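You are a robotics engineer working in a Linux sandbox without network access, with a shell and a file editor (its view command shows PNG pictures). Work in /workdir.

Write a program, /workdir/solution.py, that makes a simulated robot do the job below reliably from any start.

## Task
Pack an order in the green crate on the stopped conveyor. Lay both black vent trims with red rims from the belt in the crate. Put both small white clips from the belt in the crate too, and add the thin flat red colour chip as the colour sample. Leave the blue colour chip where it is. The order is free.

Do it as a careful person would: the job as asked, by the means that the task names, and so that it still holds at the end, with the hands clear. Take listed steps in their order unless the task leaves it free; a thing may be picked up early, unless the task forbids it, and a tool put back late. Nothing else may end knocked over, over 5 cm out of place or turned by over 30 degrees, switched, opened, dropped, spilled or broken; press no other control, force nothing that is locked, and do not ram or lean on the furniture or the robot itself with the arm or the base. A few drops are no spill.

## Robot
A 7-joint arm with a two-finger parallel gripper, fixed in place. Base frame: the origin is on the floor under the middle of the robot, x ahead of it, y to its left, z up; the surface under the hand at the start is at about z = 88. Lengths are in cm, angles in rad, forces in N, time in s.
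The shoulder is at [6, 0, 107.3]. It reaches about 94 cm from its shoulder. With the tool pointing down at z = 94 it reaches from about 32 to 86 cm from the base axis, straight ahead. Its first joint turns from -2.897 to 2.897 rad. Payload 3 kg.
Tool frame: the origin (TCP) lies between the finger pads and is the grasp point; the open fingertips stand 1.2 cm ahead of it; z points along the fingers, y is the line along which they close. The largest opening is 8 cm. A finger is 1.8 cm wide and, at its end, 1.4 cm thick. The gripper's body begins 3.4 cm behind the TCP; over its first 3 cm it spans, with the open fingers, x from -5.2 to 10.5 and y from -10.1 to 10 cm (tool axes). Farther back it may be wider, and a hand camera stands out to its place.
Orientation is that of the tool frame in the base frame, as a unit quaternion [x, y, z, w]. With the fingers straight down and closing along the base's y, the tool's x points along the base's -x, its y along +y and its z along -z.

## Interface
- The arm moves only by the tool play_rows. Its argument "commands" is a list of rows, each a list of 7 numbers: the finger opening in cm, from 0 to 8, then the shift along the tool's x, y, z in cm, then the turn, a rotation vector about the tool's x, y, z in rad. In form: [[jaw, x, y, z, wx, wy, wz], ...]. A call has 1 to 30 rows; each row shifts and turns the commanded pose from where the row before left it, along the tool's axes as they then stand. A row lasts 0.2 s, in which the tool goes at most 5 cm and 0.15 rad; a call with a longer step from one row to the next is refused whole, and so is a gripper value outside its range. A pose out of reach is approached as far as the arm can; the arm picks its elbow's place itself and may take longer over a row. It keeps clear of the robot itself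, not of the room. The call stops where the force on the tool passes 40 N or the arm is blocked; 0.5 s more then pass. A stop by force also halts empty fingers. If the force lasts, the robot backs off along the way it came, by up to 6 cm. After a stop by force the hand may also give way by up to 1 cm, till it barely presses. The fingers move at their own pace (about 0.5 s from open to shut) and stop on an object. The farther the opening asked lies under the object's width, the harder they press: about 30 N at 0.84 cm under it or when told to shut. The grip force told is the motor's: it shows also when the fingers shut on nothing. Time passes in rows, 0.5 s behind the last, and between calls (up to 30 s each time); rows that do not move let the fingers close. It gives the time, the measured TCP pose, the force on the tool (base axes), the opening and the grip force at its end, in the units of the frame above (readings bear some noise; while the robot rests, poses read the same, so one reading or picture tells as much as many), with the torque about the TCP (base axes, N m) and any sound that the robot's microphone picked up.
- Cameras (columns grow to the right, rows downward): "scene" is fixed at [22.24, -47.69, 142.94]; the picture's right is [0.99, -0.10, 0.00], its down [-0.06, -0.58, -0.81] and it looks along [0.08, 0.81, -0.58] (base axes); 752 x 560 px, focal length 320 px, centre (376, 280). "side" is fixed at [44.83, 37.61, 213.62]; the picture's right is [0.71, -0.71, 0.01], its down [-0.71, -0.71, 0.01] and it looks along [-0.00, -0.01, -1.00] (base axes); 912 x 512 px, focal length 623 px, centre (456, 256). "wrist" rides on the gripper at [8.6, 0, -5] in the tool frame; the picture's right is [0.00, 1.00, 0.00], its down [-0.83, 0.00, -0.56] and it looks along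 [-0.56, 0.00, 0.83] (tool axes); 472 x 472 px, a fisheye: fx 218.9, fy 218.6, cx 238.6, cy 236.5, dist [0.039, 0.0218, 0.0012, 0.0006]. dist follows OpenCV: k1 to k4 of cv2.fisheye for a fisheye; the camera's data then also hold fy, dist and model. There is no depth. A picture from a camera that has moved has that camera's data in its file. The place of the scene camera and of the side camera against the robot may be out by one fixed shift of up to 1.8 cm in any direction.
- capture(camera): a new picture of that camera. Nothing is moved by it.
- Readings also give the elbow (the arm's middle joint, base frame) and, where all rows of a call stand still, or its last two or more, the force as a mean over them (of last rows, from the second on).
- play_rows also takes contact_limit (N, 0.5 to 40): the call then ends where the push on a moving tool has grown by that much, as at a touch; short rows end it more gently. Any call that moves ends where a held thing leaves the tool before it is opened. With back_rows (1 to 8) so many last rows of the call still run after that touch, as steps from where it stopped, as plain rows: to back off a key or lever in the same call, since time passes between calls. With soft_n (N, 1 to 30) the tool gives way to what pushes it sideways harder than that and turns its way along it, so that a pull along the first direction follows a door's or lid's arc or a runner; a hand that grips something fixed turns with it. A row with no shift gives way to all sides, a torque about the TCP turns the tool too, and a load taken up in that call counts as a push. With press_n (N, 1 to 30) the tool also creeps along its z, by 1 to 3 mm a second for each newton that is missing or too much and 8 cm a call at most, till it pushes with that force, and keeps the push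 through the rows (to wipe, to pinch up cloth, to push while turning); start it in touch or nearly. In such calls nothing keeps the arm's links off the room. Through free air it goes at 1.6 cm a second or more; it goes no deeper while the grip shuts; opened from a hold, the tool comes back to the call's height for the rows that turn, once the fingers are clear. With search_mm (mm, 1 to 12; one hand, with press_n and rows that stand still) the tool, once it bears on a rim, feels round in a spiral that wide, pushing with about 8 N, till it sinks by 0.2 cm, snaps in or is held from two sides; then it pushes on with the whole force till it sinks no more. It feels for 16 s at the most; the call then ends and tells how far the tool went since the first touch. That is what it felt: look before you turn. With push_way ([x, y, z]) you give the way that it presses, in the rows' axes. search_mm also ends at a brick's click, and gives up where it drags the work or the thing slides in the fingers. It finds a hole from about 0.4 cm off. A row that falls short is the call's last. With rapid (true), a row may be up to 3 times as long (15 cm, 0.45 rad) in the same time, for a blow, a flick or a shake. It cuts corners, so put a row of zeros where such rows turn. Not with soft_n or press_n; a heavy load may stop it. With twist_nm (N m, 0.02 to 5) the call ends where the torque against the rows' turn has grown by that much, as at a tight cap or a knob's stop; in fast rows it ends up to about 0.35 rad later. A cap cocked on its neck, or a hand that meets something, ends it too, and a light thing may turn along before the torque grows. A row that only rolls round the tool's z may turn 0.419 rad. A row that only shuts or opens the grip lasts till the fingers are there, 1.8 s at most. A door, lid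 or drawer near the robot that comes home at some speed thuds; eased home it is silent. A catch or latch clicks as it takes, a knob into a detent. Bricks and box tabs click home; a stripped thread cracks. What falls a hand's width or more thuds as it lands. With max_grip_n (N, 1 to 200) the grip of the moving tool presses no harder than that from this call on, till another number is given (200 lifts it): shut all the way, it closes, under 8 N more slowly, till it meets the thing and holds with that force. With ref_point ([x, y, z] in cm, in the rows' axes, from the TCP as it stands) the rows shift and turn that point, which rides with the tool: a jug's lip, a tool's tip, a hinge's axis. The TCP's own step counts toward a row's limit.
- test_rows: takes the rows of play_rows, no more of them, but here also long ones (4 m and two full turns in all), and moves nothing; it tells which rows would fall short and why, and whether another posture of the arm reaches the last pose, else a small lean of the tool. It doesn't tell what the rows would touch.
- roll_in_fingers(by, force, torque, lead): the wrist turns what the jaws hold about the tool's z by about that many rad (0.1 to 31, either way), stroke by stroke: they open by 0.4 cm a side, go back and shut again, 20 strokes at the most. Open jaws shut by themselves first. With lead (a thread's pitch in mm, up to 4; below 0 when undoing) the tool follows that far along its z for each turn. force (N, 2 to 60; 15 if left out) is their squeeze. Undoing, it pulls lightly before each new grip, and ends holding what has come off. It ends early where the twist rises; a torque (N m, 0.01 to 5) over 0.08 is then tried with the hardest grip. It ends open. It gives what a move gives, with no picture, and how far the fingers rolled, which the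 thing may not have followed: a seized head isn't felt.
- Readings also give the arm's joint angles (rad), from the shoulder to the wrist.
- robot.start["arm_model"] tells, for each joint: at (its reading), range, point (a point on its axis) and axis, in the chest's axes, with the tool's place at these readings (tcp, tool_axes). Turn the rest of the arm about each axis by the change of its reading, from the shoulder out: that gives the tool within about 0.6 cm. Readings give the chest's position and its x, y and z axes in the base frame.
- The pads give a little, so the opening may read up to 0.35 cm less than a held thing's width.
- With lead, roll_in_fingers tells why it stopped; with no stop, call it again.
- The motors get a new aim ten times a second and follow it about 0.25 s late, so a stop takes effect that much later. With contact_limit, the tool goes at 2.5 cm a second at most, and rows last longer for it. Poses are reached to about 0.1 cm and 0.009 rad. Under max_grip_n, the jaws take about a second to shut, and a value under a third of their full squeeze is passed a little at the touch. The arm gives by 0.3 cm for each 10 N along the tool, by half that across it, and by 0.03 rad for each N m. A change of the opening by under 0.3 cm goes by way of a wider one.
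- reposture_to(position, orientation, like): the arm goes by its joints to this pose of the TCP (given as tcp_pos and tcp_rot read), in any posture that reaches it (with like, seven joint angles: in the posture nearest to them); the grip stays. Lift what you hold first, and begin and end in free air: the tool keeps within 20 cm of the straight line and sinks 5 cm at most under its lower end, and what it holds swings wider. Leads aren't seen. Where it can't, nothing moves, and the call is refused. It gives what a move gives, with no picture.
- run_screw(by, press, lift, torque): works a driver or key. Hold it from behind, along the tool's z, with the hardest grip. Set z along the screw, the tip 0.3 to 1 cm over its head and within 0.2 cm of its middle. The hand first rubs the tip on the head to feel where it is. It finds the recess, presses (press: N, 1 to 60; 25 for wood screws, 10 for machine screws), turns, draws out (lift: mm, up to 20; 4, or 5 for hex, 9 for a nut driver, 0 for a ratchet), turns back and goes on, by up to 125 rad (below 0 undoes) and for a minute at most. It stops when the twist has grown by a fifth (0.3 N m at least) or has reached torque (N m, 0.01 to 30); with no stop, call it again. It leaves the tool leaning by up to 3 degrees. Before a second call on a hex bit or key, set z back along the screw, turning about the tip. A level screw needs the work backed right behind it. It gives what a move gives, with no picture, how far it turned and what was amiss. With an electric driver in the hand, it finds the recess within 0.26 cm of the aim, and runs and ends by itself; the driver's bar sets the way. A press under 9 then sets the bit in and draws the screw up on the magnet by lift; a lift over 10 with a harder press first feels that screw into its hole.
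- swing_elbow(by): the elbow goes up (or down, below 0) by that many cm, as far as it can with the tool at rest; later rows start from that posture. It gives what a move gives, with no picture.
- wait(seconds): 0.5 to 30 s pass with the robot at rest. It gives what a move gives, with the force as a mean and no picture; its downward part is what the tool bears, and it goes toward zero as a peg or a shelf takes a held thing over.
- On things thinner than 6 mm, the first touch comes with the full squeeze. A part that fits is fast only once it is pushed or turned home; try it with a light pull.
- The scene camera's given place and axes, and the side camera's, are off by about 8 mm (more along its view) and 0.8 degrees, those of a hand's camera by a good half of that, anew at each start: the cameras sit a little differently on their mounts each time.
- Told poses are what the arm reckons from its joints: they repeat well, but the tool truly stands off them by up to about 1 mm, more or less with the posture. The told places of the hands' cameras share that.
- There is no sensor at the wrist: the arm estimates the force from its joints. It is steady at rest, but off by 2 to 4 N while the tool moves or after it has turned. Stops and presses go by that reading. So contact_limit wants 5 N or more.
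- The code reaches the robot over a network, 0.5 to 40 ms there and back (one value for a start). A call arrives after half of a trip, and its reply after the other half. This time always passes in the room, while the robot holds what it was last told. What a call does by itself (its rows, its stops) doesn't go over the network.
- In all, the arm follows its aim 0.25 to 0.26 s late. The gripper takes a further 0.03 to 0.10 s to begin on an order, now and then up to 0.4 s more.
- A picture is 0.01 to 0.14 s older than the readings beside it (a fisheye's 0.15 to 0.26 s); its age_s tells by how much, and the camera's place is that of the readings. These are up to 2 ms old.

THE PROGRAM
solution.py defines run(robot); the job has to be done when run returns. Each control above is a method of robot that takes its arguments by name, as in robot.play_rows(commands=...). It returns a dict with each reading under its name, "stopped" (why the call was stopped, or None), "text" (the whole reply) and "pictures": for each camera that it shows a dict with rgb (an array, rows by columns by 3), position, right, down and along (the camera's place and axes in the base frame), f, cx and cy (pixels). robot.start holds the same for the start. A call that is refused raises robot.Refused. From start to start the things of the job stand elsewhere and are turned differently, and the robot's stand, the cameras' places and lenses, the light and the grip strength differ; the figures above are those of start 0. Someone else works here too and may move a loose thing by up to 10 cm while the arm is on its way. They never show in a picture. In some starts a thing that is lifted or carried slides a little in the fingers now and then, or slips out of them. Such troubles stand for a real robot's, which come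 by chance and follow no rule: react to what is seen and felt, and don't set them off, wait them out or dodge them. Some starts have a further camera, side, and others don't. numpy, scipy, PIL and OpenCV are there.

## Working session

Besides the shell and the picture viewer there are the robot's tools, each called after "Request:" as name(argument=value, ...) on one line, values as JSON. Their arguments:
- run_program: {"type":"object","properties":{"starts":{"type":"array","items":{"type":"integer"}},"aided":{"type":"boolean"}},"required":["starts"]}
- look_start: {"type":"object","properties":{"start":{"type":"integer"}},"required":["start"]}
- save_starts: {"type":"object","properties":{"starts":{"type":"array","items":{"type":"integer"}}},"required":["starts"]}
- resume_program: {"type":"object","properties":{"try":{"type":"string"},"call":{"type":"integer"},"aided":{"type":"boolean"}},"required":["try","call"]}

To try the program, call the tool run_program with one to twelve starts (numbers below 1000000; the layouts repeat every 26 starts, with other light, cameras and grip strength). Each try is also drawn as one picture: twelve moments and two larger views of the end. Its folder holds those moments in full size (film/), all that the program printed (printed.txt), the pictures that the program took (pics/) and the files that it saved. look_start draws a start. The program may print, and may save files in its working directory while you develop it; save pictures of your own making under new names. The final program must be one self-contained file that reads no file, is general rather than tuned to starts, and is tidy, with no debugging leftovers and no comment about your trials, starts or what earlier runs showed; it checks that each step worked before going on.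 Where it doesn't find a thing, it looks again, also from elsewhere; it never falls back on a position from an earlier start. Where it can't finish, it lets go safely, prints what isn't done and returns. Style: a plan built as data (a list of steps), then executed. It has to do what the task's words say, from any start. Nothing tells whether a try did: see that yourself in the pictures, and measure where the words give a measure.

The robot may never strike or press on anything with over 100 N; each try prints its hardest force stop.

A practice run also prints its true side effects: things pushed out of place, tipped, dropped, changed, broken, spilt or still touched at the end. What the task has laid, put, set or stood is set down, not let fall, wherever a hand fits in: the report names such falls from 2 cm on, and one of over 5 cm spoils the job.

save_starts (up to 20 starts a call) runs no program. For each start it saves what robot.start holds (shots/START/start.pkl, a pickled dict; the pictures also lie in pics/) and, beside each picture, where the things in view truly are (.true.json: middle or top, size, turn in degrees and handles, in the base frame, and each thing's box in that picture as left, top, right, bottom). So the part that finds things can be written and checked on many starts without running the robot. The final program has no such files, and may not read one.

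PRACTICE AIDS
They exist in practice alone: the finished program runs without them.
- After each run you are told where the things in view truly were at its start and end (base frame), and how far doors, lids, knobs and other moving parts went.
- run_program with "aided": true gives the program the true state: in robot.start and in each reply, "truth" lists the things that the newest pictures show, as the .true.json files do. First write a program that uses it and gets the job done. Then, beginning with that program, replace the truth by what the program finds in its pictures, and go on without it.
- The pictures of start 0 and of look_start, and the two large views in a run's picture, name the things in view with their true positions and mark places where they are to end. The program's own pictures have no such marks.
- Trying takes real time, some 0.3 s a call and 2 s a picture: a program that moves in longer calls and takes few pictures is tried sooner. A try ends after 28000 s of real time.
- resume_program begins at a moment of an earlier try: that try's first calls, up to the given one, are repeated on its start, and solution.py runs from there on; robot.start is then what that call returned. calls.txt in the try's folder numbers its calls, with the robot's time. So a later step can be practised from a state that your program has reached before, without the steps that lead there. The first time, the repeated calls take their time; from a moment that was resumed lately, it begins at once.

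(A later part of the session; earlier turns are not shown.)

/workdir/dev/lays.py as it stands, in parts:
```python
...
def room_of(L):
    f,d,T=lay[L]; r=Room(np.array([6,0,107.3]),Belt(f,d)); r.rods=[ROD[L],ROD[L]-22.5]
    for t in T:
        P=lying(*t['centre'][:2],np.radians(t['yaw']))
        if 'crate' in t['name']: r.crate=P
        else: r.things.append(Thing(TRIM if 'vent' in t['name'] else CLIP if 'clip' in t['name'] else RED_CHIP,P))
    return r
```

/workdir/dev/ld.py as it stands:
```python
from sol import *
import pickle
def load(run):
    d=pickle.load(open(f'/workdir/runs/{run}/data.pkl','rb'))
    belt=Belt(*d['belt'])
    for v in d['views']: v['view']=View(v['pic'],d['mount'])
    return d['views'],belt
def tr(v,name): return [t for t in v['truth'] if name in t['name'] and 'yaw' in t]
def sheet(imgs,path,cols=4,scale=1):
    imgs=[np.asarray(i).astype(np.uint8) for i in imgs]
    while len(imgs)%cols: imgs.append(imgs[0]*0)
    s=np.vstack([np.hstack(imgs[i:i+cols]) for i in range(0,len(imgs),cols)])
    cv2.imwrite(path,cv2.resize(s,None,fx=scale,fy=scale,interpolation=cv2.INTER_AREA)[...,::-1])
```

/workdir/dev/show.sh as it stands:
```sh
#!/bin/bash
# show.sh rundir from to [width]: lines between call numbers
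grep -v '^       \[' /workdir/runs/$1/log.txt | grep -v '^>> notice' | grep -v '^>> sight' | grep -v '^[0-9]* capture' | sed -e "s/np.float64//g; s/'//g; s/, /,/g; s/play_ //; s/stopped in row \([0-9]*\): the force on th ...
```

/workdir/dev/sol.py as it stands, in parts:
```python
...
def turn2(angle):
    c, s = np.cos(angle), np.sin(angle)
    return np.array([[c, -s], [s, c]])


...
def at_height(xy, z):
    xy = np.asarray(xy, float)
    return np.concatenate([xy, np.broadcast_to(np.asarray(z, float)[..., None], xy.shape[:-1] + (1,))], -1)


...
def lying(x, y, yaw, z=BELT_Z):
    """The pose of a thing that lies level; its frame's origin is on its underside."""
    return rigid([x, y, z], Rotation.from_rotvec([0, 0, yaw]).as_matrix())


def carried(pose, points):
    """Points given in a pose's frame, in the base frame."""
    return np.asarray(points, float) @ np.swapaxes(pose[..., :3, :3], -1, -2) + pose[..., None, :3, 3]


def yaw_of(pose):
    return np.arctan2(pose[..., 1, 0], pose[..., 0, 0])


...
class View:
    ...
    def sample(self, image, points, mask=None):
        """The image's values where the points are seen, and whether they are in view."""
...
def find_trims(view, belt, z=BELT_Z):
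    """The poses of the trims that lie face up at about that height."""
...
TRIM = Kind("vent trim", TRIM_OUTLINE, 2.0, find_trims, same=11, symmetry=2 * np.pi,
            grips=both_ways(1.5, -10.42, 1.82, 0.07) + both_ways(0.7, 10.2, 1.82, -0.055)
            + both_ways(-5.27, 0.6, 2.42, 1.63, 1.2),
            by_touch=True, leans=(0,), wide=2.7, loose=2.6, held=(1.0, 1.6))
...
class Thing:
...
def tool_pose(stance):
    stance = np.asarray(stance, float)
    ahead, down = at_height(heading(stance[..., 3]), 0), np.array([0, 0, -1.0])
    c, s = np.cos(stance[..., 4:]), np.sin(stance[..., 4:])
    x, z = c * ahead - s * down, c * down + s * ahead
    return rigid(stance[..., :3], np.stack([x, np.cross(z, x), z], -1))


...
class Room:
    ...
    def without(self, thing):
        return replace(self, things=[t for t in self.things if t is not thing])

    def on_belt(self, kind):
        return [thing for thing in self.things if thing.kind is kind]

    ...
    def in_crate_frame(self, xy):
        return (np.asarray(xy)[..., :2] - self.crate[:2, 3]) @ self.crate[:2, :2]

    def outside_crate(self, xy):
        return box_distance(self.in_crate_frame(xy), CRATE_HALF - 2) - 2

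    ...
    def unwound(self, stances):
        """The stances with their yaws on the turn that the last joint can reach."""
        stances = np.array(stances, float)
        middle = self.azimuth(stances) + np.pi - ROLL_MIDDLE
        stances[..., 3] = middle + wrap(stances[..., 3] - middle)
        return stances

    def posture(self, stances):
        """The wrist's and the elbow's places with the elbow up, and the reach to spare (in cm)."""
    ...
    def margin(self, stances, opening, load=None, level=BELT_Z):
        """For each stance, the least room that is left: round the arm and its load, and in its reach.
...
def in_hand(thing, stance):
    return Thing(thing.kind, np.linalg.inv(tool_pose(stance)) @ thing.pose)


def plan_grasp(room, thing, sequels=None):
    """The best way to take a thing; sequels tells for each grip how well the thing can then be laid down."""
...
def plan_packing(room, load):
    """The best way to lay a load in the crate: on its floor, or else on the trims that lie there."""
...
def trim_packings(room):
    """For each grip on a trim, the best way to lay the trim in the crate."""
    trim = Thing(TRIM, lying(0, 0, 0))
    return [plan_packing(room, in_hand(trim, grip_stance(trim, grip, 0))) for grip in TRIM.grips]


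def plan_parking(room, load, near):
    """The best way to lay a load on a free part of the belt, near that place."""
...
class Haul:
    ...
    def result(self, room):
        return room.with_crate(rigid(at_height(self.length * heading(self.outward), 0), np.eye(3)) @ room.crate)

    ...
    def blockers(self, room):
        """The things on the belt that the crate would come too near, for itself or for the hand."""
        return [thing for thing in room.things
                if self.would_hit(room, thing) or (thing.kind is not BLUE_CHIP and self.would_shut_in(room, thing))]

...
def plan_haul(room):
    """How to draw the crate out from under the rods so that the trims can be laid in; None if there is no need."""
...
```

View /workdir/runs/015_start112/film.png

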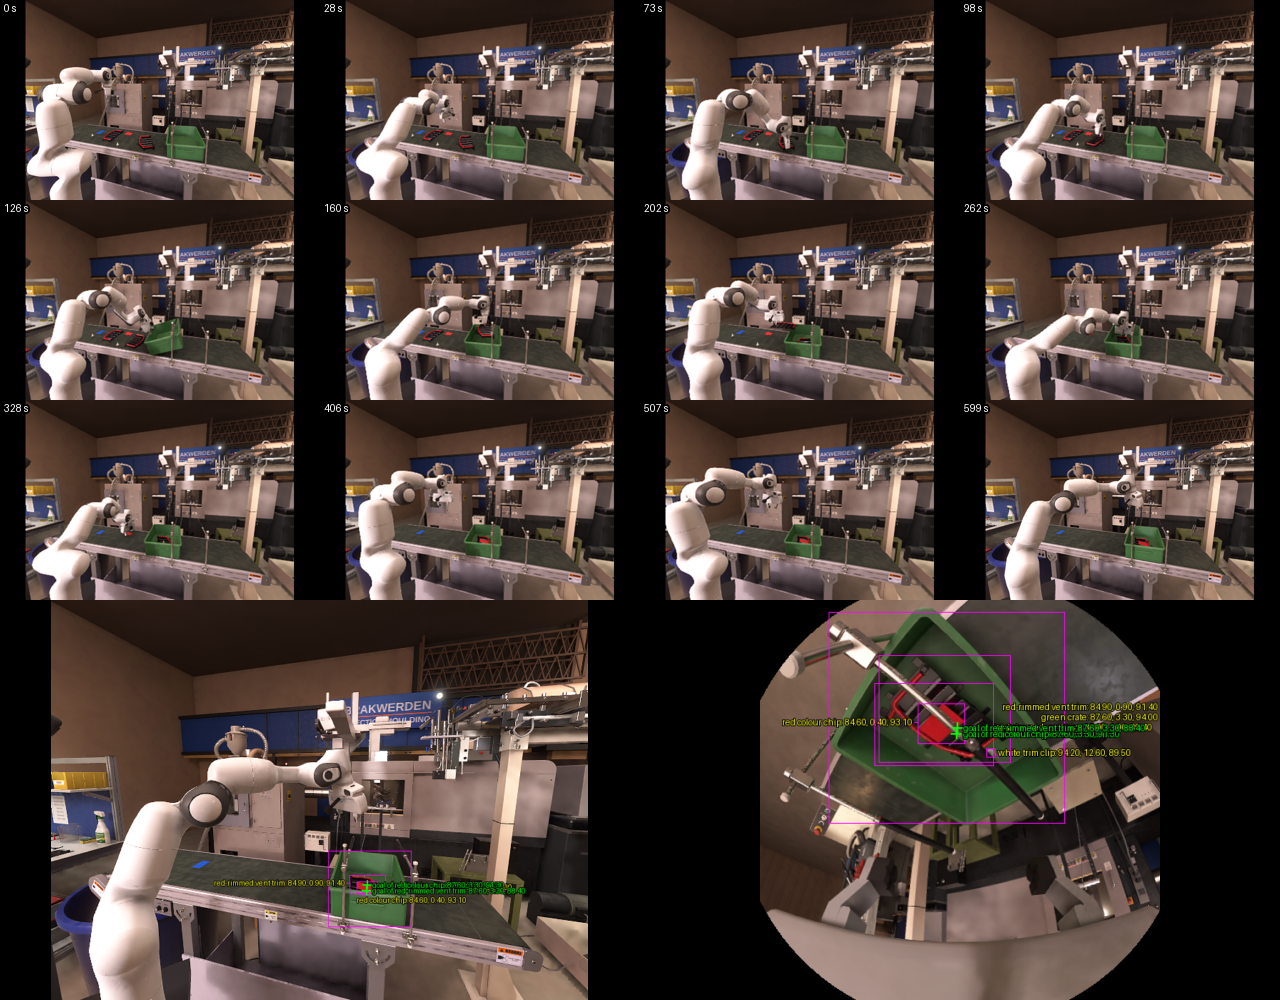

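```bash
cd /workdir/dev; time python3 t_plan.py; cat lays.py
```

```text
L0 d=20  (2s) |2.0 1.5z106 |2.0 1.6z106 |2.0 1.5z106 |2.0 0.9z106 |2.0L0.12 2.9^z106
L1 d=15  (2s) |2.0 1.5z106 |2.0 1.6z106 |2.0 1.0z106 |2.0 1.3z106 |2.0 2.7^z106
L2 d=6  (2s) |2.0 1.5z106 |2.0 1.5z106 |2.0 1.4z106 |2.0 0.8z106 |2.0 1.0D^z106
L3 d=42  (2s) |2.0 1.5z106 |2.0 1.6z106 |2.0 1.0z106 |2.0 1.5z106 |1.4L-0.24 2.0^z106
L4 d=2 PARK vent m1.6 [-1.2  5.8] haul 9.6 m6.1 L0.0 back m9.8 L0.0 (5s) |2.0 1.5z106 |2.0 1.6z106 |2.0 1.0z106 |2.0 1.3z106 |2.0 1.0D^z106
L5 d=39  (2s) |2.0 1.5z106 |2.0 1.6z106 |1.9 1.3z106 |2.0 0.9z106 |2.0 3.0^z106
L6 d=-2 PARK vent m4.1 [2.5 1.2] haul 13.9 m3.1 L0.0 back m2.6 L0.0 (7s) |2.0 1.5z106 |2.0 1.6z106 |2.0 1.0z106 |2.0 1.1z106 |1.3 1.0D^z106
L7 d=12  (2s) |2.0 1.5z106 |2.0 1.6z106 |2.0 1.3z106 |2.0 0.6z106 |2.0 1.4^z106
L8 d=-8 PARK vent m3.8 [-0.2  8.2] haul 17.9 m1.0 L-0.55 back m2.1 L0.0 (4s) |2.0 1.5z106 |2.0 1.6z106 |2.0 1.0Dz106 |2.0 2.3^z106 |2.0 2.1^z106
L9 d=8  (2s) |2.0 1.5z106 |2.0 1.6z106 |2.0 1.3z106 |1.8 0.8z106 |2.0 1.0D^z106
L10 d=-2 haul 11.7 m4.9 L0.0 back m4.4 L0.0 (7s) |2.0 1.5z106 |2.0 1.6z106 |1.9 1.0z106 |2.0 1.1z106 |2.0 1.0D^z106
L11 d=23  (2s) |2.0 1.5z106 |2.0 1.6z106 |2.0 1.0z106 |2.0 0.9Dz106 |2.0 3.5^z106
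L12 d=-3 haul 12.8 m4.8 L0.0 back m4.3 L0.0 (8s) |2.0 1.5z106 |2.0 1.6z106 |2.0 1.0z106 |2.0 1.3z106 |2.0 1.2^z106
L13 d=21  (1s) |2.0 1.5z106 |2.0 1.6z106 |2.0 1.0z106 |2.0 1.3z106 |2.0 3.0^z106
L14 d=16  (1s) |2.0 1.5z106 |2.0 1.6z106 |2.0 1.0z106 |2.0 1.1z106 |2.0 2.9^z106
L15 d=-5 PARK vent m2.0 [-1.   7.2] haul 15.9 m1.8 L0.0 back m6.3 L0.0 (4s) |2.0 1.5z106 |2.0 1.6z106 |1.9 1.0z106 |2.0 1.3z106 |2.0 1.1D^z106
L16 d=32  (1s) |1.7 1.5z106 |2.0 1.6z106 |2.0 1.0z106 |2.0 1.3z106 |2.0 3.5^z106
L17 d=-3 PARK vent m1.7 [-0.2  7.6] haul 13.4 m4.2 L0.0 back m3.8 L0.0 (5s) |2.0 1.5z106 |2.0 1.6z106 |2.0 1.5z106 |2.0L-0.20 0.8z106 |2.0 1.1D^z106
L18 d=2 haul 8.9 m6.7 L0.0 back m6.9 L0.0 (7s) |2.0 1.5z106 |2.0 1.6z106 |2.0 1.0z106 |2.0 1.3z106 |2.0 1.0D^z106
L19 d=5  (4s) |2.0 1.6Dz106 |2.0 1.7Dz106 |1.8 1.3z106 |2.0 0.8z106 |2.0 1.1D^z106
L20 d=-6 PARK vent m1.8 [8.2 4.5] haul 16.0 m3.9 L0.0 back m5.8 L0.0 (4s) |2.0 1.5z106 |2.0 1.6z106 |1.9 1.1z106 |2.0 1.5z106 |2.0 1.3^z106
L21 d=27  (1s) |1.7 1.5z106 |2.0 1.6z106 |2.0 1.3z106 |2.0 0.8z106 |2.0 3.0^z106
L22 d=-1 haul 12.0 m5.2 L0.0 back m8.6 L0.0 (6s) |2.0 1.5z106 |2.0 1.6z106 |2.0 1.0z106 |2.0 1.5z106 |2.0 1.1D^z106
L23 d=17  (3s) |2.0 1.5z106 |2.0 1.6z106 |2.0 1.0z106 |2.0 1.3z106 |2.0 2.0^z106
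L24 d=35  (1s) |2.0 1.5z106 |2.0 1.6z106 |2.0 1.0z106 |2.0 1.3z106 |2.0 3.5^z106
L25 d=13  (1s) |2.0 1.5z106 |2.0 1.6z106 |2.0 1.3z106 |2.0 0.8z106 |2.0 1.6^z106
from sol import *
import pickle
ROD={0:-51.6,1:-51.7,2:-56.6,3:-56.7,4:-61.7,5:-56.7,6:-56.7,7:-61.7,8:-51.6,9:-61.6,10:-51.6,11:-56.7,12:-46.7,13:-56.7,14:-56.7,15:-46.7,16:-56.7,17:-46.5,18:-51.7,19:-56.6,20:-51.6,21:-56.7,22:-51.7,23:-61.7,24:-56.7,25:-51.7}
lay=pickle.load(open('/workdir/dev/lay.pkl','rb'))
def room_of(L):
    f,d,T=lay[L]; r=Room(np.array([6,0,107.3]),Belt(f,d)); r.rods=[ROD[L],ROD[L]-22.5]
    for t in T:
        P=lying(*t['centre'][:2],np.radians(t['yaw']))
        if 'crate' in t['name']: r.crate=P
        else: r.things.append(Thing(TRIM if 'vent' in t['name'] else CLIP if 'clip' in t['name'] else RED_CHIP,P))
    return r
real	1m54.035s
user	3m39.214s
sys	0m5.249s
```

```bash
cd /workdir; ls runs/015_start112/film; cd dev; grep -n "slide_crate" ../runs/015_start112/log.txt; ./show.sh 015_start112 48 75 200
```

```text
00_0s.png
01_28s.png
02_73s.png
03_98s.png
04_126s.png
05_160s.png
06_202s.png
07_262s.png
08_328s.png
09_406s.png
10_507s.png
11_599s.png
67:>> slide_crate cpu31 Haul(outward=np.float64(2.4566514362172267), length=np.float64(17.67400734260866))
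528:>> slide_crate cpu111 Haul(outward=np.float64(2.399024584046482), length=np.float64(-17.20710451150877))
48 5  t128 [62.64,26.04,105.48] F [-2.0,1.3,0.6] gap 8.0 0.1   
49 13  t132 [71.21,15.01,124.94] F [-0.8,2.4,2.0] gap 8.0 0.1   
   crate [75.12 15.69] 51.1
>> pack vent trim 2 0
>> take vent trim[53.25 33.09]
51 2  t134 [71.2,15.01,124.92] F [-1.2,2.1,1.3] gap 2.69 0.2   
52 18  t139 [44.99,27.0,106.03] F [-1.4,1.0,1.4] gap 2.69 0.0   
   things [(vent ,53.32,33.28,130.1),(vent ,32.75,60.22,-48.8),(red c,49.81,54.95,34.9),(blue ,21.55,75.99,134.8),(white,35.07,37.19,0.0),(white,13.48,70.32,0.0)]
54 1  t141 [45.08,27.24,106.05] F [-2.1,1.7,2.3] gap 2.69 0.0   
55 8  t143 [45.1,27.21,92.73] F [-3.0,0.9,1.9] gap 2.69 0.1   
56 5 9 t144 [45.1,27.25,90.46] F [0.8,-1.6,0.3] gap 2.69 0.1   
57 8 5.5 t146 [45.09,27.25,89.9] F [-1.1,-0.2,-1.8] gap 2.66 0.1 TOUCH6
58 2  t147 [45.06,27.26,90.0] F [-1.9,-1.0,2.0] gap 1.28 27.4   
59 16  t151 [45.11,27.24,105.98] F [1.0,0.7,-5.4] gap 1.28 27.5   
>> sag cpu34
   -> 3.04
>> lay m1.51 [78.8  21.2  90.44  2.53  0.  ]
61 20  t156 [61.93,24.35,106.01] F [-1.7,0.7,-5.2] gap 1.28 27.2   
62 20  t160 [78.82,21.11,106.07] F [0.1,3.3,-6.0] gap 1.31 27.3   
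>> set_down 1.6
63 15 9 t164 [78.78,21.09,98.95] F [-0.3,-0.6,-1.3] gap 1.31 26.3   
64 15 9 t168 [78.79,21.13,92.11] F [0.7,2.7,-2.9] gap 1.31 26.6   
65 24 5.5 t171 [78.78,21.17,90.64] F [-0.9,-2.0,-0.6] gap 1.28 26.4 TOUCH13
66 2  t172 [78.78,21.16,90.63] F [-0.6,-2.1,-1.1] gap 2.59 0.1   
>> look_at_crate cpu35
67 8  t174 [78.81,21.07,106.07] F [1.2,-0.1,-1.2] gap 2.59 0.0   
68 10  t176 [71.15,14.84,125.0] F [0.6,-2.3,1.0] gap 2.59 0.0   
   crate [75.12 15.82] 51.2
>> spot_in_crate vent trim[72.76 12.96]
   -> 1.0
>> take vent trim[32.75 60.22]
70 2  t180 [71.16,14.85,124.99] F [0.4,-2.6,0.5] gap 2.69 0.1   
71 20  t185 [25.65,51.93,105.82] F [1.0,-3.2,2.8] gap 2.69 0.1   
   things [(vent ,32.84,60.21,-48.3),(red c,49.81,54.95,34.9),(blue ,21.55,75.99,134.8),(white,34.94,37.13,0.0),(white,13.48,70.32,0.0)]
73 1  t186 [26.14,52.2,105.98] F [-1.3,-5.6,2.1] gap 2.69 0.0   
74 8  t189 [26.06,52.13,92.92] F [0.4,-4.7,2.1] gap 2.69 0.1   
75 5 9 t190 [26.08,52.2,90.42] F [-0.4,0.5,0.3] gap 2.69 0.0   
```

View /workdir/runs/015_start112/film/04_126s.png

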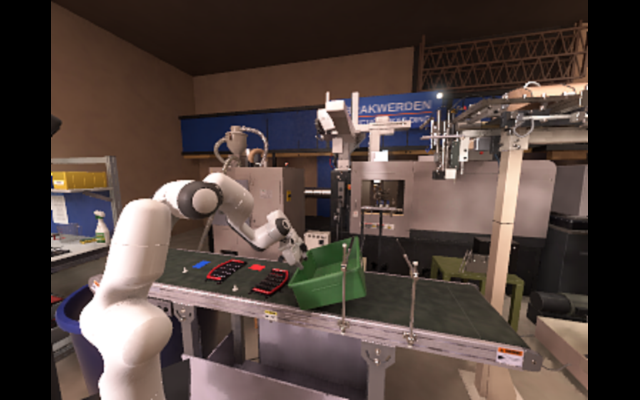

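```bash
cd /workdir/dev; ./show.sh 015_start112 36 50 200; cat ../runs/015_start112/printed.txt
```

```text
36 15 9 t98 [60.47,41.06,91.38] F [1.7,-1.8,-3.3] gap 1.28 27.0   
37 24 5.5 t101 [60.46,41.0,89.85] F [-1.6,2.5,-2.4] gap 1.28 26.6 TOUCH14
38 2  t102 [60.46,41.0,89.86] F [-1.2,0.6,0.1] gap 2.59 0.1   
39 9  t104 [60.55,40.84,106.02] F [-0.8,1.5,0.8] gap 2.59 0.1   
40 12  t107 [61.22,29.42,125.06] F [-1.8,1.4,-0.2] gap 2.59 0.1   
   things [(vent ,53.25,33.09,130.0),(vent ,32.75,60.22,-48.8),(red c,49.81,54.95,34.9),(blue ,21.55,75.99,134.8),(white,34.94,36.88,0.0),(white,13.48,70.32,0.0)]
>> slide_crate Haul(outward=(2.4566514362172267),length=(17.67400734260866))
42 2  t110 [61.23,29.45,125.04] F [-1.7,2.1,0.1] gap 8.0 0.1   
43 16  t114 [76.76,14.49,105.92] F [-1.0,0.6,1.3] gap 8.0 0.1   
44 14 9 t117 [79.61,12.01,100.18] F [-0.3,0.2,-0.7] gap 8.0 0.0   
45 19 28 t121 [72.59,17.57,100.64] F [10.8,-8.5,6.1] gap 7.97 0.1   
46 19 28 t126 [65.03,23.92,100.08] F [3.2,-5.1,2.9] gap 8.0 0.2   
>> look_at_crate cpu31
47 3  t127 [65.55,23.5,100.29] F [-0.1,-2.8,11.5] gap 7.97 0.0   
48 5  t128 [62.64,26.04,105.48] F [-2.0,1.3,0.6] gap 8.0 0.1   
49 13  t132 [71.21,15.01,124.94] F [-0.8,2.4,2.0] gap 8.0 0.1   
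   crate [75.12 15.69] 51.1
>> pack vent trim 2 0
>> take vent trim[53.25 33.09]
add the red chip: the red chip has slipped
see the whole order in the crate: the white clip is not seen in the crate
see the whole order in the crate: the white clip is not seen in the crate
see the whole order in the crate: the white clip is not seen in the crate
Not done: see the whole order in the crate
real 1240 cpu 112
```

```bash
cd /workdir/dev; grep -n "spot_in_crate" -A1 ../runs/015_start112/log.txt | head -24 | cut -c1-100; grep -B4 "spot_in_crate" ../runs/015_start112/log.txt | grep capture | cut -c1-330 | head -8; echo; grep -B4 "spot_in_crate" ../runs/015_start79/log.txt | grep capture | cut -c1-330 | head -8
```

```text
111:>> spot_in_crate cpu35 vent trim[72.76 12.96]
112-   -> 1.0
--
142:>> spot_in_crate cpu39 vent trim[72.83 12.68]
143-   -> 1.0
--
174:>> spot_in_crate cpu42 white clip[80.62 25.29]
175-   -> 1.0
--
201:>> spot_in_crate cpu45 white clip[72.25 12.83]
202-   -> 0.0
--
251:>> spot_in_crate cpu50 red chip[72.08 12.92]
252-   -> 0.0
--
259:>> spot_in_crate cpu50 vent trim[72.08 12.96]
260-   -> 1.0
261:>> spot_in_crate cpu51 white clip[80.26 25.1 ]
262-   -> 1.0
263:>> spot_in_crate cpu52 white clip[72.08 12.86]
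264-   -> 0.0
265:>> spot_in_crate cpu52 red chip[71.95 13.03]
266-   -> 0.0
--
69 capture 17 [('clip', [35.2, 36.9, 89.1], -55.0, 0), ('crate', [74.7, 15.5, 94.0], 51.0, 0), ('clip', [13.6, 70.4, 89.1], -61.0, 0), ('chip', [50.0, 54.9, 88.1], -146.0, 0), ('trim', [33.1, 60.0, 89.0], -48.0, 0), ('trim', [72.5, 13.0, 89.4], -33.0, 0)]
87 capture 20 [('clip', [35.2, 36.9, 89.1], -55.0, 0), ('crate', [74.7, 15.5, 94.0], 51.0, 0), ('clip', [13.6, 70.4, 89.1], -61.0, 0), ('chip', [50.0, 54.9, 88.1], -146.0, 0), ('trim', [72.5, 12.9, 91.4], 141.0, 0), ('trim', [72.5, 13.0, 89.4], -33.0, 0)]
107 capture 22 [('clip', [80.8, 25.1, 89.5], 173.0, 0), ('crate', [74.7, 15.5, 94.0], 51.0, 0), ('clip', [13.6, 70.4, 89.1], -61.0, 0), ('chip', [50.0, 54.9, 88.1], -146.0, 0), ('trim', [72.5, 12.9, 91.4], 141.0, 0), ('trim', [72.5, 13.0, 89.4], -33.0, 0)]
123 capture 24 [('clip', [80.8, 25.1, 89.5], 173.0, 0), ('crate', [74.7, 15.5, 94.0], 51.0, 0), ('clip', [71.9, 12.7, 92.5], 90.0, 35), ('chip', [50.0, 54.9, 88.1], -146.0, 0), ('trim', [72.5, 12.9, 91.4], 141.0, 0), ('trim', [72.5, 13.0, 89.4], -33.0, 0)]
152 capture 28 [('clip', [80.8, 25.1, 89.5], 173.0, 0), ('crate', [74.7, 15.5, 94.0], 51.0, 0), ('clip', [71.2, 12.0, 92.4], 111.0, 71), ('chip', [72.2, 12.4, 93.1], -126.0, 13), ('trim', [72.5, 12.9, 91.4], 141.0, 0), ('trim', [72.5, 13.0, 89.4], -33.0, 0)]
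154 capture 29 [('clip', [80.8, 25.1, 89.5], 173.0, 0), ('crate', [74.7, 15.5, 94.0], 51.0, 0), ('clip', [71.2, 12.0, 92.4], 111.0, 71), ('chip', [72.2, 12.4, 93.1], -126.0, 13), ('trim', [72.5, 12.9, 91.4], 141.0, 0), ('trim', [72.5, 13.0, 89.4], -33.0, 0)]
156 capture 30 [('clip', [80.8, 25.1, 89.5], 173.0, 0), ('crate', [74.7, 15.5, 94.0], 51.0, 0), ('clip', [71.2, 12.0, 92.4], 111.0, 71), ('chip', [72.2, 12.4, 93.1], -126.0, 13), ('trim', [72.5, 12.9, 91.4], 141.0, 0), ('trim', [72.5, 13.0, 89.4], -33.0, 0)]
158 capture 31 [('clip', [80.8, 25.1, 89.5], 173.0, 0), ('crate', [74.7, 15.5, 94.0], 51.0, 0), ('clip', [71.2, 12.0, 92.4], 111.0, 71), ('chip', [72.2, 12.4, 93.1], -126.0, 13), ('trim', [72.5, 12.9, 91.4], 141.0, 0), ('trim', [72.5, 13.0, 89.4], -33.0, 0)]

49 capture 14 [('clip', [55.3, 28.3, 89.1], 5.0, 0), ('crate', [62.2, -36.3, 94.0], -137.0, 0), ('clip', [48.0, 54.6, 89.1], -90.0, 0), ('chip', [63.3, 24.8, 88.1], 70.0, 0), ('trim', [56.6, 40.6, 89.0], 83.0, 0), ('trim', [59.2, -38.7, 89.4], -45.0, 0)]
97 capture 24 [('clip', [55.3, 28.3, 89.1], 5.0, 0), ('crate', [62.2, -36.3, 94.0], -137.0, 0), ('clip', [48.0, 54.6, 89.1], -90.0, 0), ('chip', [63.3, 24.8, 88.1], 70.0, 0), ('trim', [58.9, -38.6, 91.4], 133.0, 0), ('trim', [59.2, -38.7, 89.4], -45.0, 0)]
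115 capture 26 [('clip', [71.5, -29.5, 89.5], -133.0, 0), ('crate', [62.2, -36.3, 94.0], -137.0, 0), ('clip', [48.0, 54.6, 89.1], -90.0, 0), ('chip', [63.3, 24.8, 88.1], 70.0, 0), ('trim', [58.9, -38.6, 91.4], 133.0, 0), ('trim', [59.2, -38.7, 89.4], -45.0, 0)]
145 capture 30 [('clip', [71.5, -29.5, 89.5], -133.0, 0), ('crate', [62.2, -36.3, 94.0], -137.0, 0), ('clip', [69.8, -25.8, 89.5], 111.0, 0), ('chip', [63.3, 24.8, 88.1], 70.0, 0), ('trim', [58.9, -38.6, 91.4], 133.0, 0), ('trim', [59.2, -38.7, 89.4], -45.0, 0)]
161 capture 32 [('clip', [71.5, -29.5, 89.5], -133.0, 0), ('crate', [62.2, -36.3, 94.0], -137.0, 0), ('clip', [69.8, -25.8, 89.5], 111.0, 0), ('chip', [58.6, -38.6, 92.1], 43.0, 1), ('trim', [58.9, -38.6, 91.4], 133.0, 0), ('trim', [59.2, -38.7, 89.4], -45.0, 0)]
162 capture 33 [('clip', [71.5, -29.5, 89.5], -133.0, 0), ('crate', [62.2, -36.3, 94.0], -137.0, 0), ('clip', [69.8, -25.8, 89.5], 111.0, 0), ('chip', [58.6, -38.6, 92.1], 43.0, 1), ('trim', [58.9, -38.6, 91.4], 133.0, 0), ('trim', [59.2, -38.7, 89.4], -45.0, 0)]
164 capture 34 [('clip', [71.5, -29.5, 89.5], -133.0, 0), ('crate', [62.2, -36.3, 94.0], -137.0, 0), ('clip', [69.8, -25.8, 89.5], 111.0, 0), ('chip', [58.6, -38.6, 92.1], 43.0, 1), ('trim', [58.9, -38.6, 91.4], 133.0, 0), ('trim', [59.2, -38.7, 89.4], -45.0, 0)]
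166 capture 35 [('clip', [71.5, -29.5, 89.5], -133.0, 0), ('crate', [62.2, -36.3, 94.0], -137.0, 0), ('clip', [69.8, -25.8, 89.5], 111.0, 0), ('chip', [58.6, -38.6, 92.1], 43.0, 1), ('trim', [58.9, -38.6, 91.4], 133.0, 0), ('trim', [59.2, -38.7, 89.4], -45.0, 0)]
```

```bash
cd /workdir/dev; cat > t_in.py <<'E'
from ld import *
ims=[]
for run,idx in (('015_start112',(24,28,29,30)),('015_start79',(30,32,34,35))):
    V,b=load(run)
    for i in idx:
        v=V[i]; c=tr(v,'crate')[0]; P=lying(*c['centre'][:2],np.radians(c['yaw']))
        g=np.stack(np.meshgrid(np.arange(-22,22,.14),np.arange(-16,16,.14)),-1)
        im,_=v['view'].sample(v['view'].rgb,carried(P,at_height(g,4).reshape(-1,3)).reshape(g.shape[:2]+(3,)))
        ims.append(im)
sheet(ims,'/tmp/a.png',4)
E
python3 t_in.py
```

```text
(no output)
```

View /tmp/a.png

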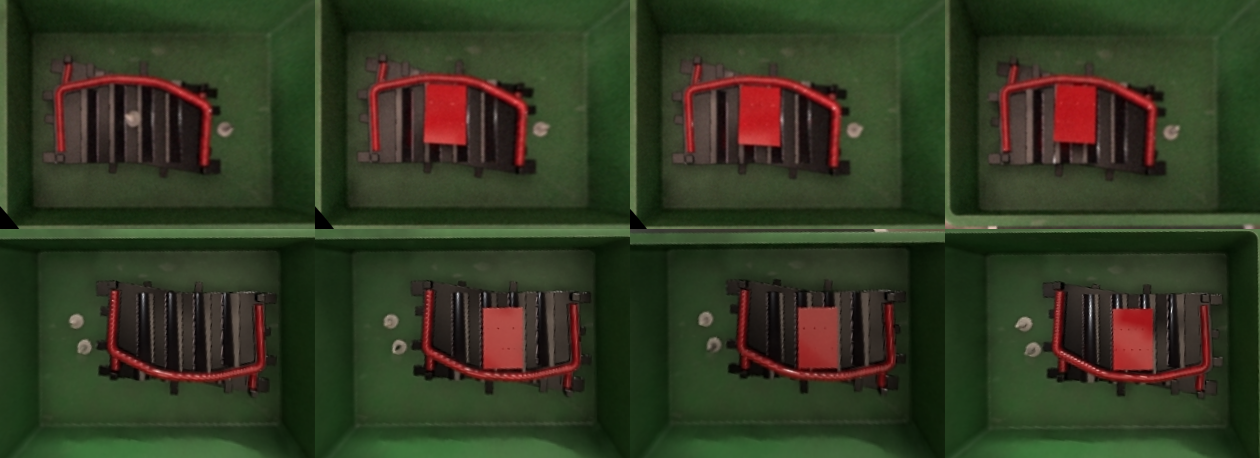

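```bash
cd /workdir/dev; cat > t_l8.py <<'E'
from lays import *
import sys
np.set_printoptions(precision=1,suppress=True,linewidth=200)
L=int(sys.argv[1])
room=room_of(L); h=plan_haul(room)
if h:
    for b in h.blockers(room):
        g=plan_grasp(room,b); load=in_hand(b,g.path[-1]); room=room.without(b); p=plan_parking(h.result(room),load,b.place)
        room.things.append(Thing(b.kind,tool_pose(p.path[-1])@load.pose))
    room=h.result(room)
for kind in (TRIM,TRIM):
    th=min(room.on_belt(kind),key=lambda t:room.outside_crate(t.place))
    g=plan_grasp(room,th,trim_packings(room)); room=room.without(th); load=in_hand(th,g.path[-1]); p=plan_packing(room,load)
    room.packed.append(Thing(kind,tool_pose(p.path[-1])@load.pose)); print(room.in_crate_frame(room.packed[-1].place))
print('base in crate frame',room.in_crate_frame([0,0]))
for k in range(4):
  print('turn',k)
  for y in np.arange(-7.2,7.3,1.2):
    xs=np.arange(-12.6,12.7,1.2)
    st=room.unwound([(*carried(room.crate,[(x,y,0)])[0,:2],90.0,yaw_of(room.crate)+k*np.pi/2,0) for x in xs])
    m=room.margin(st,2.8,None,88.4); sp=room.posture(st)[2]
    if m.max()>0: print('%5.1f'%y,' '.join('%4.1f'%a if a>0 else ('   r' if s<0 else '   .') for a,s in zip(m,sp)))
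E
python3 t_l8.py 8;  python3 t_l8.py 7
```

```text
[-3.6  0.1]
[-3.8 -0.2]
base in crate frame [-59.1  48. ]
turn 0
turn 1
turn 2
 -1.2    .    .    .    .    .    .    .    .    .    .    .    .    .    .    .    .    .    .    .  0.1  0.7    r
  0.0    .    .    .    .    .    .    .    .    .    .    .    .    .    .    .    .    .    .    .  0.3  1.5  0.2
  1.2    .    .    .    .    .    .    .    .    .    .    .    .    .    .    .    .    .    .    .  0.4  1.6  0.7
  2.4    .    .    .    .    .    .    .    .    .    .    .    .    .    .    .    .    .    .    .  0.5  0.9  0.7
turn 3
[-3.6  0.1]
[-3.6  0.1]
base in crate frame [-34.5  69.8]
turn 0
turn 1
 -7.2    .    .    .    .    .    .    .    .    .    .    .    .    .  0.2  0.4    r    r    r    r    r    r    r
turn 2
 -2.4    .    .    .    .    .    .    .    .    .    .    .    .    .    .    .    .    .    .    .    .  0.9  0.5
 -1.2    .    .    .    .    .    .    .    .    .    .    .    .    .    .    .    .    .    .    .  0.1  1.3  0.7
  0.0    .    .    .    .    .    .    .    .    .    .    .    .    .    .    .    .    .    .    .  0.3  1.5  0.7
  1.2    .    .    .    .    .    .    .    .    .    .    .    .    .    .    .    .    .    .    .  0.4  1.6  0.7
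  2.4    .    .    .    .    .    .    .    .    .    .    .    .    .    .    .    .    .    .    .  0.5  0.9  0.7
turn 3
```

```bash
cd /workdir/dev; ./show.sh 015_start79 24 36 200; cat > t_fp.py <<'E'
from ld import *
ims=[]
for run in ('015_start79','015_start112','011_start104'):
    V,b=load(run)
    for v in V:
        if v['step']=='sight' and v['p'][2]<107:
            for P in find_trims(v['view'],b):
                if np.linalg.norm(P[:2,3]-v['p'][:2])<12 and len(ims)<6:
                    g=np.stack(np.meshgrid(np.arange(-14,14,.045),np.arange(-9,9,.045))[::-1],-1)
                    im,_=v['view'].sample(v['view'].rgb,carried(P,at_height(g,1.4).reshape(-1,3)).reshape(g.shape[:2]+(3,)))
                    im=(255*(im/255)**.6).astype(np.uint8).copy()
                    for x,y,h,yaw,_ in TRIM.grips[:4:2]:
                        for s in (-1,1):
                            q=np.array([(-.9,s*1.35),(.9,s*1.35),(.9,s*2.75),(-.9,s*2.75)])@turn2(yaw).T+(x,y)
                            cv2.polylines(im,[((q[:,::-1]+(14,9))/.045).astype(np.int32)],True,(0,255,255),1)
                    ims.append(im)
sheet(ims,'/tmp/a.png',2)
E
python3 t_fp.py
```

```text
24 2  t58 [60.64,-35.48,124.98] F [0.9,-1.7,1.1] gap 2.66 0.2   
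25 13  t62 [69.35,8.43,106.01] F [-1.0,-0.9,-0.3] gap 2.66 0.0   
   things [(vent ,58.94,9.54,-90.4),(vent ,56.52,40.58,82.5),(red c,63.37,24.6,69.6),(blue ,64.17,59.72,90.9),(white,47.98,54.64,0.0),(white,55.28,28.11,0.0)]
27 1  t64 [69.18,8.65,106.1] F [-0.4,-0.8,-0.7] gap 2.66 0.1   
28 8  t66 [69.08,8.84,92.88] F [-0.1,-0.5,0.0] gap 2.66 0.0   
29 5 9 t68 [69.06,8.69,90.87] F [0.4,0.7,0.1] gap 2.66 0.0 TOUCH5
!! trouble take the arm was stopped (TOUCH5
30 8  t70 [69.15,8.73,106.07] F [1.5,-1.2,-1.1] gap 2.66 0.1   
>> pack vent trim 2 1
>> take vent trim[58.94  9.54]
31 2  t72 [69.16,8.72,106.04] F [1.5,-1.2,-0.7] gap 2.66 0.0   
32 27  t78 [69.27,8.71,106.06] F [-3.9,-2.5,2.1] gap 2.66 0.0   
33 swing 0  t79 [69.26,8.7,106.06] F [-3.9,-2.1,2.4] gap 2.66 0.0   
   things [(vent ,59.14,9.49,-90.7),(vent ,56.52,40.58,82.5),(red c,63.37,24.6,69.6),(blue ,64.17,59.72,90.9),(white,47.98,54.64,0.0),(white,55.28,28.11,0.0)]
35 1  t80 [69.34,8.76,105.93] F [-3.4,-2.2,2.6] gap 2.66 0.0   
36 8  t83 [69.35,8.73,93.0] F [-3.6,-2.2,4.9] gap 2.66 0.1   
```

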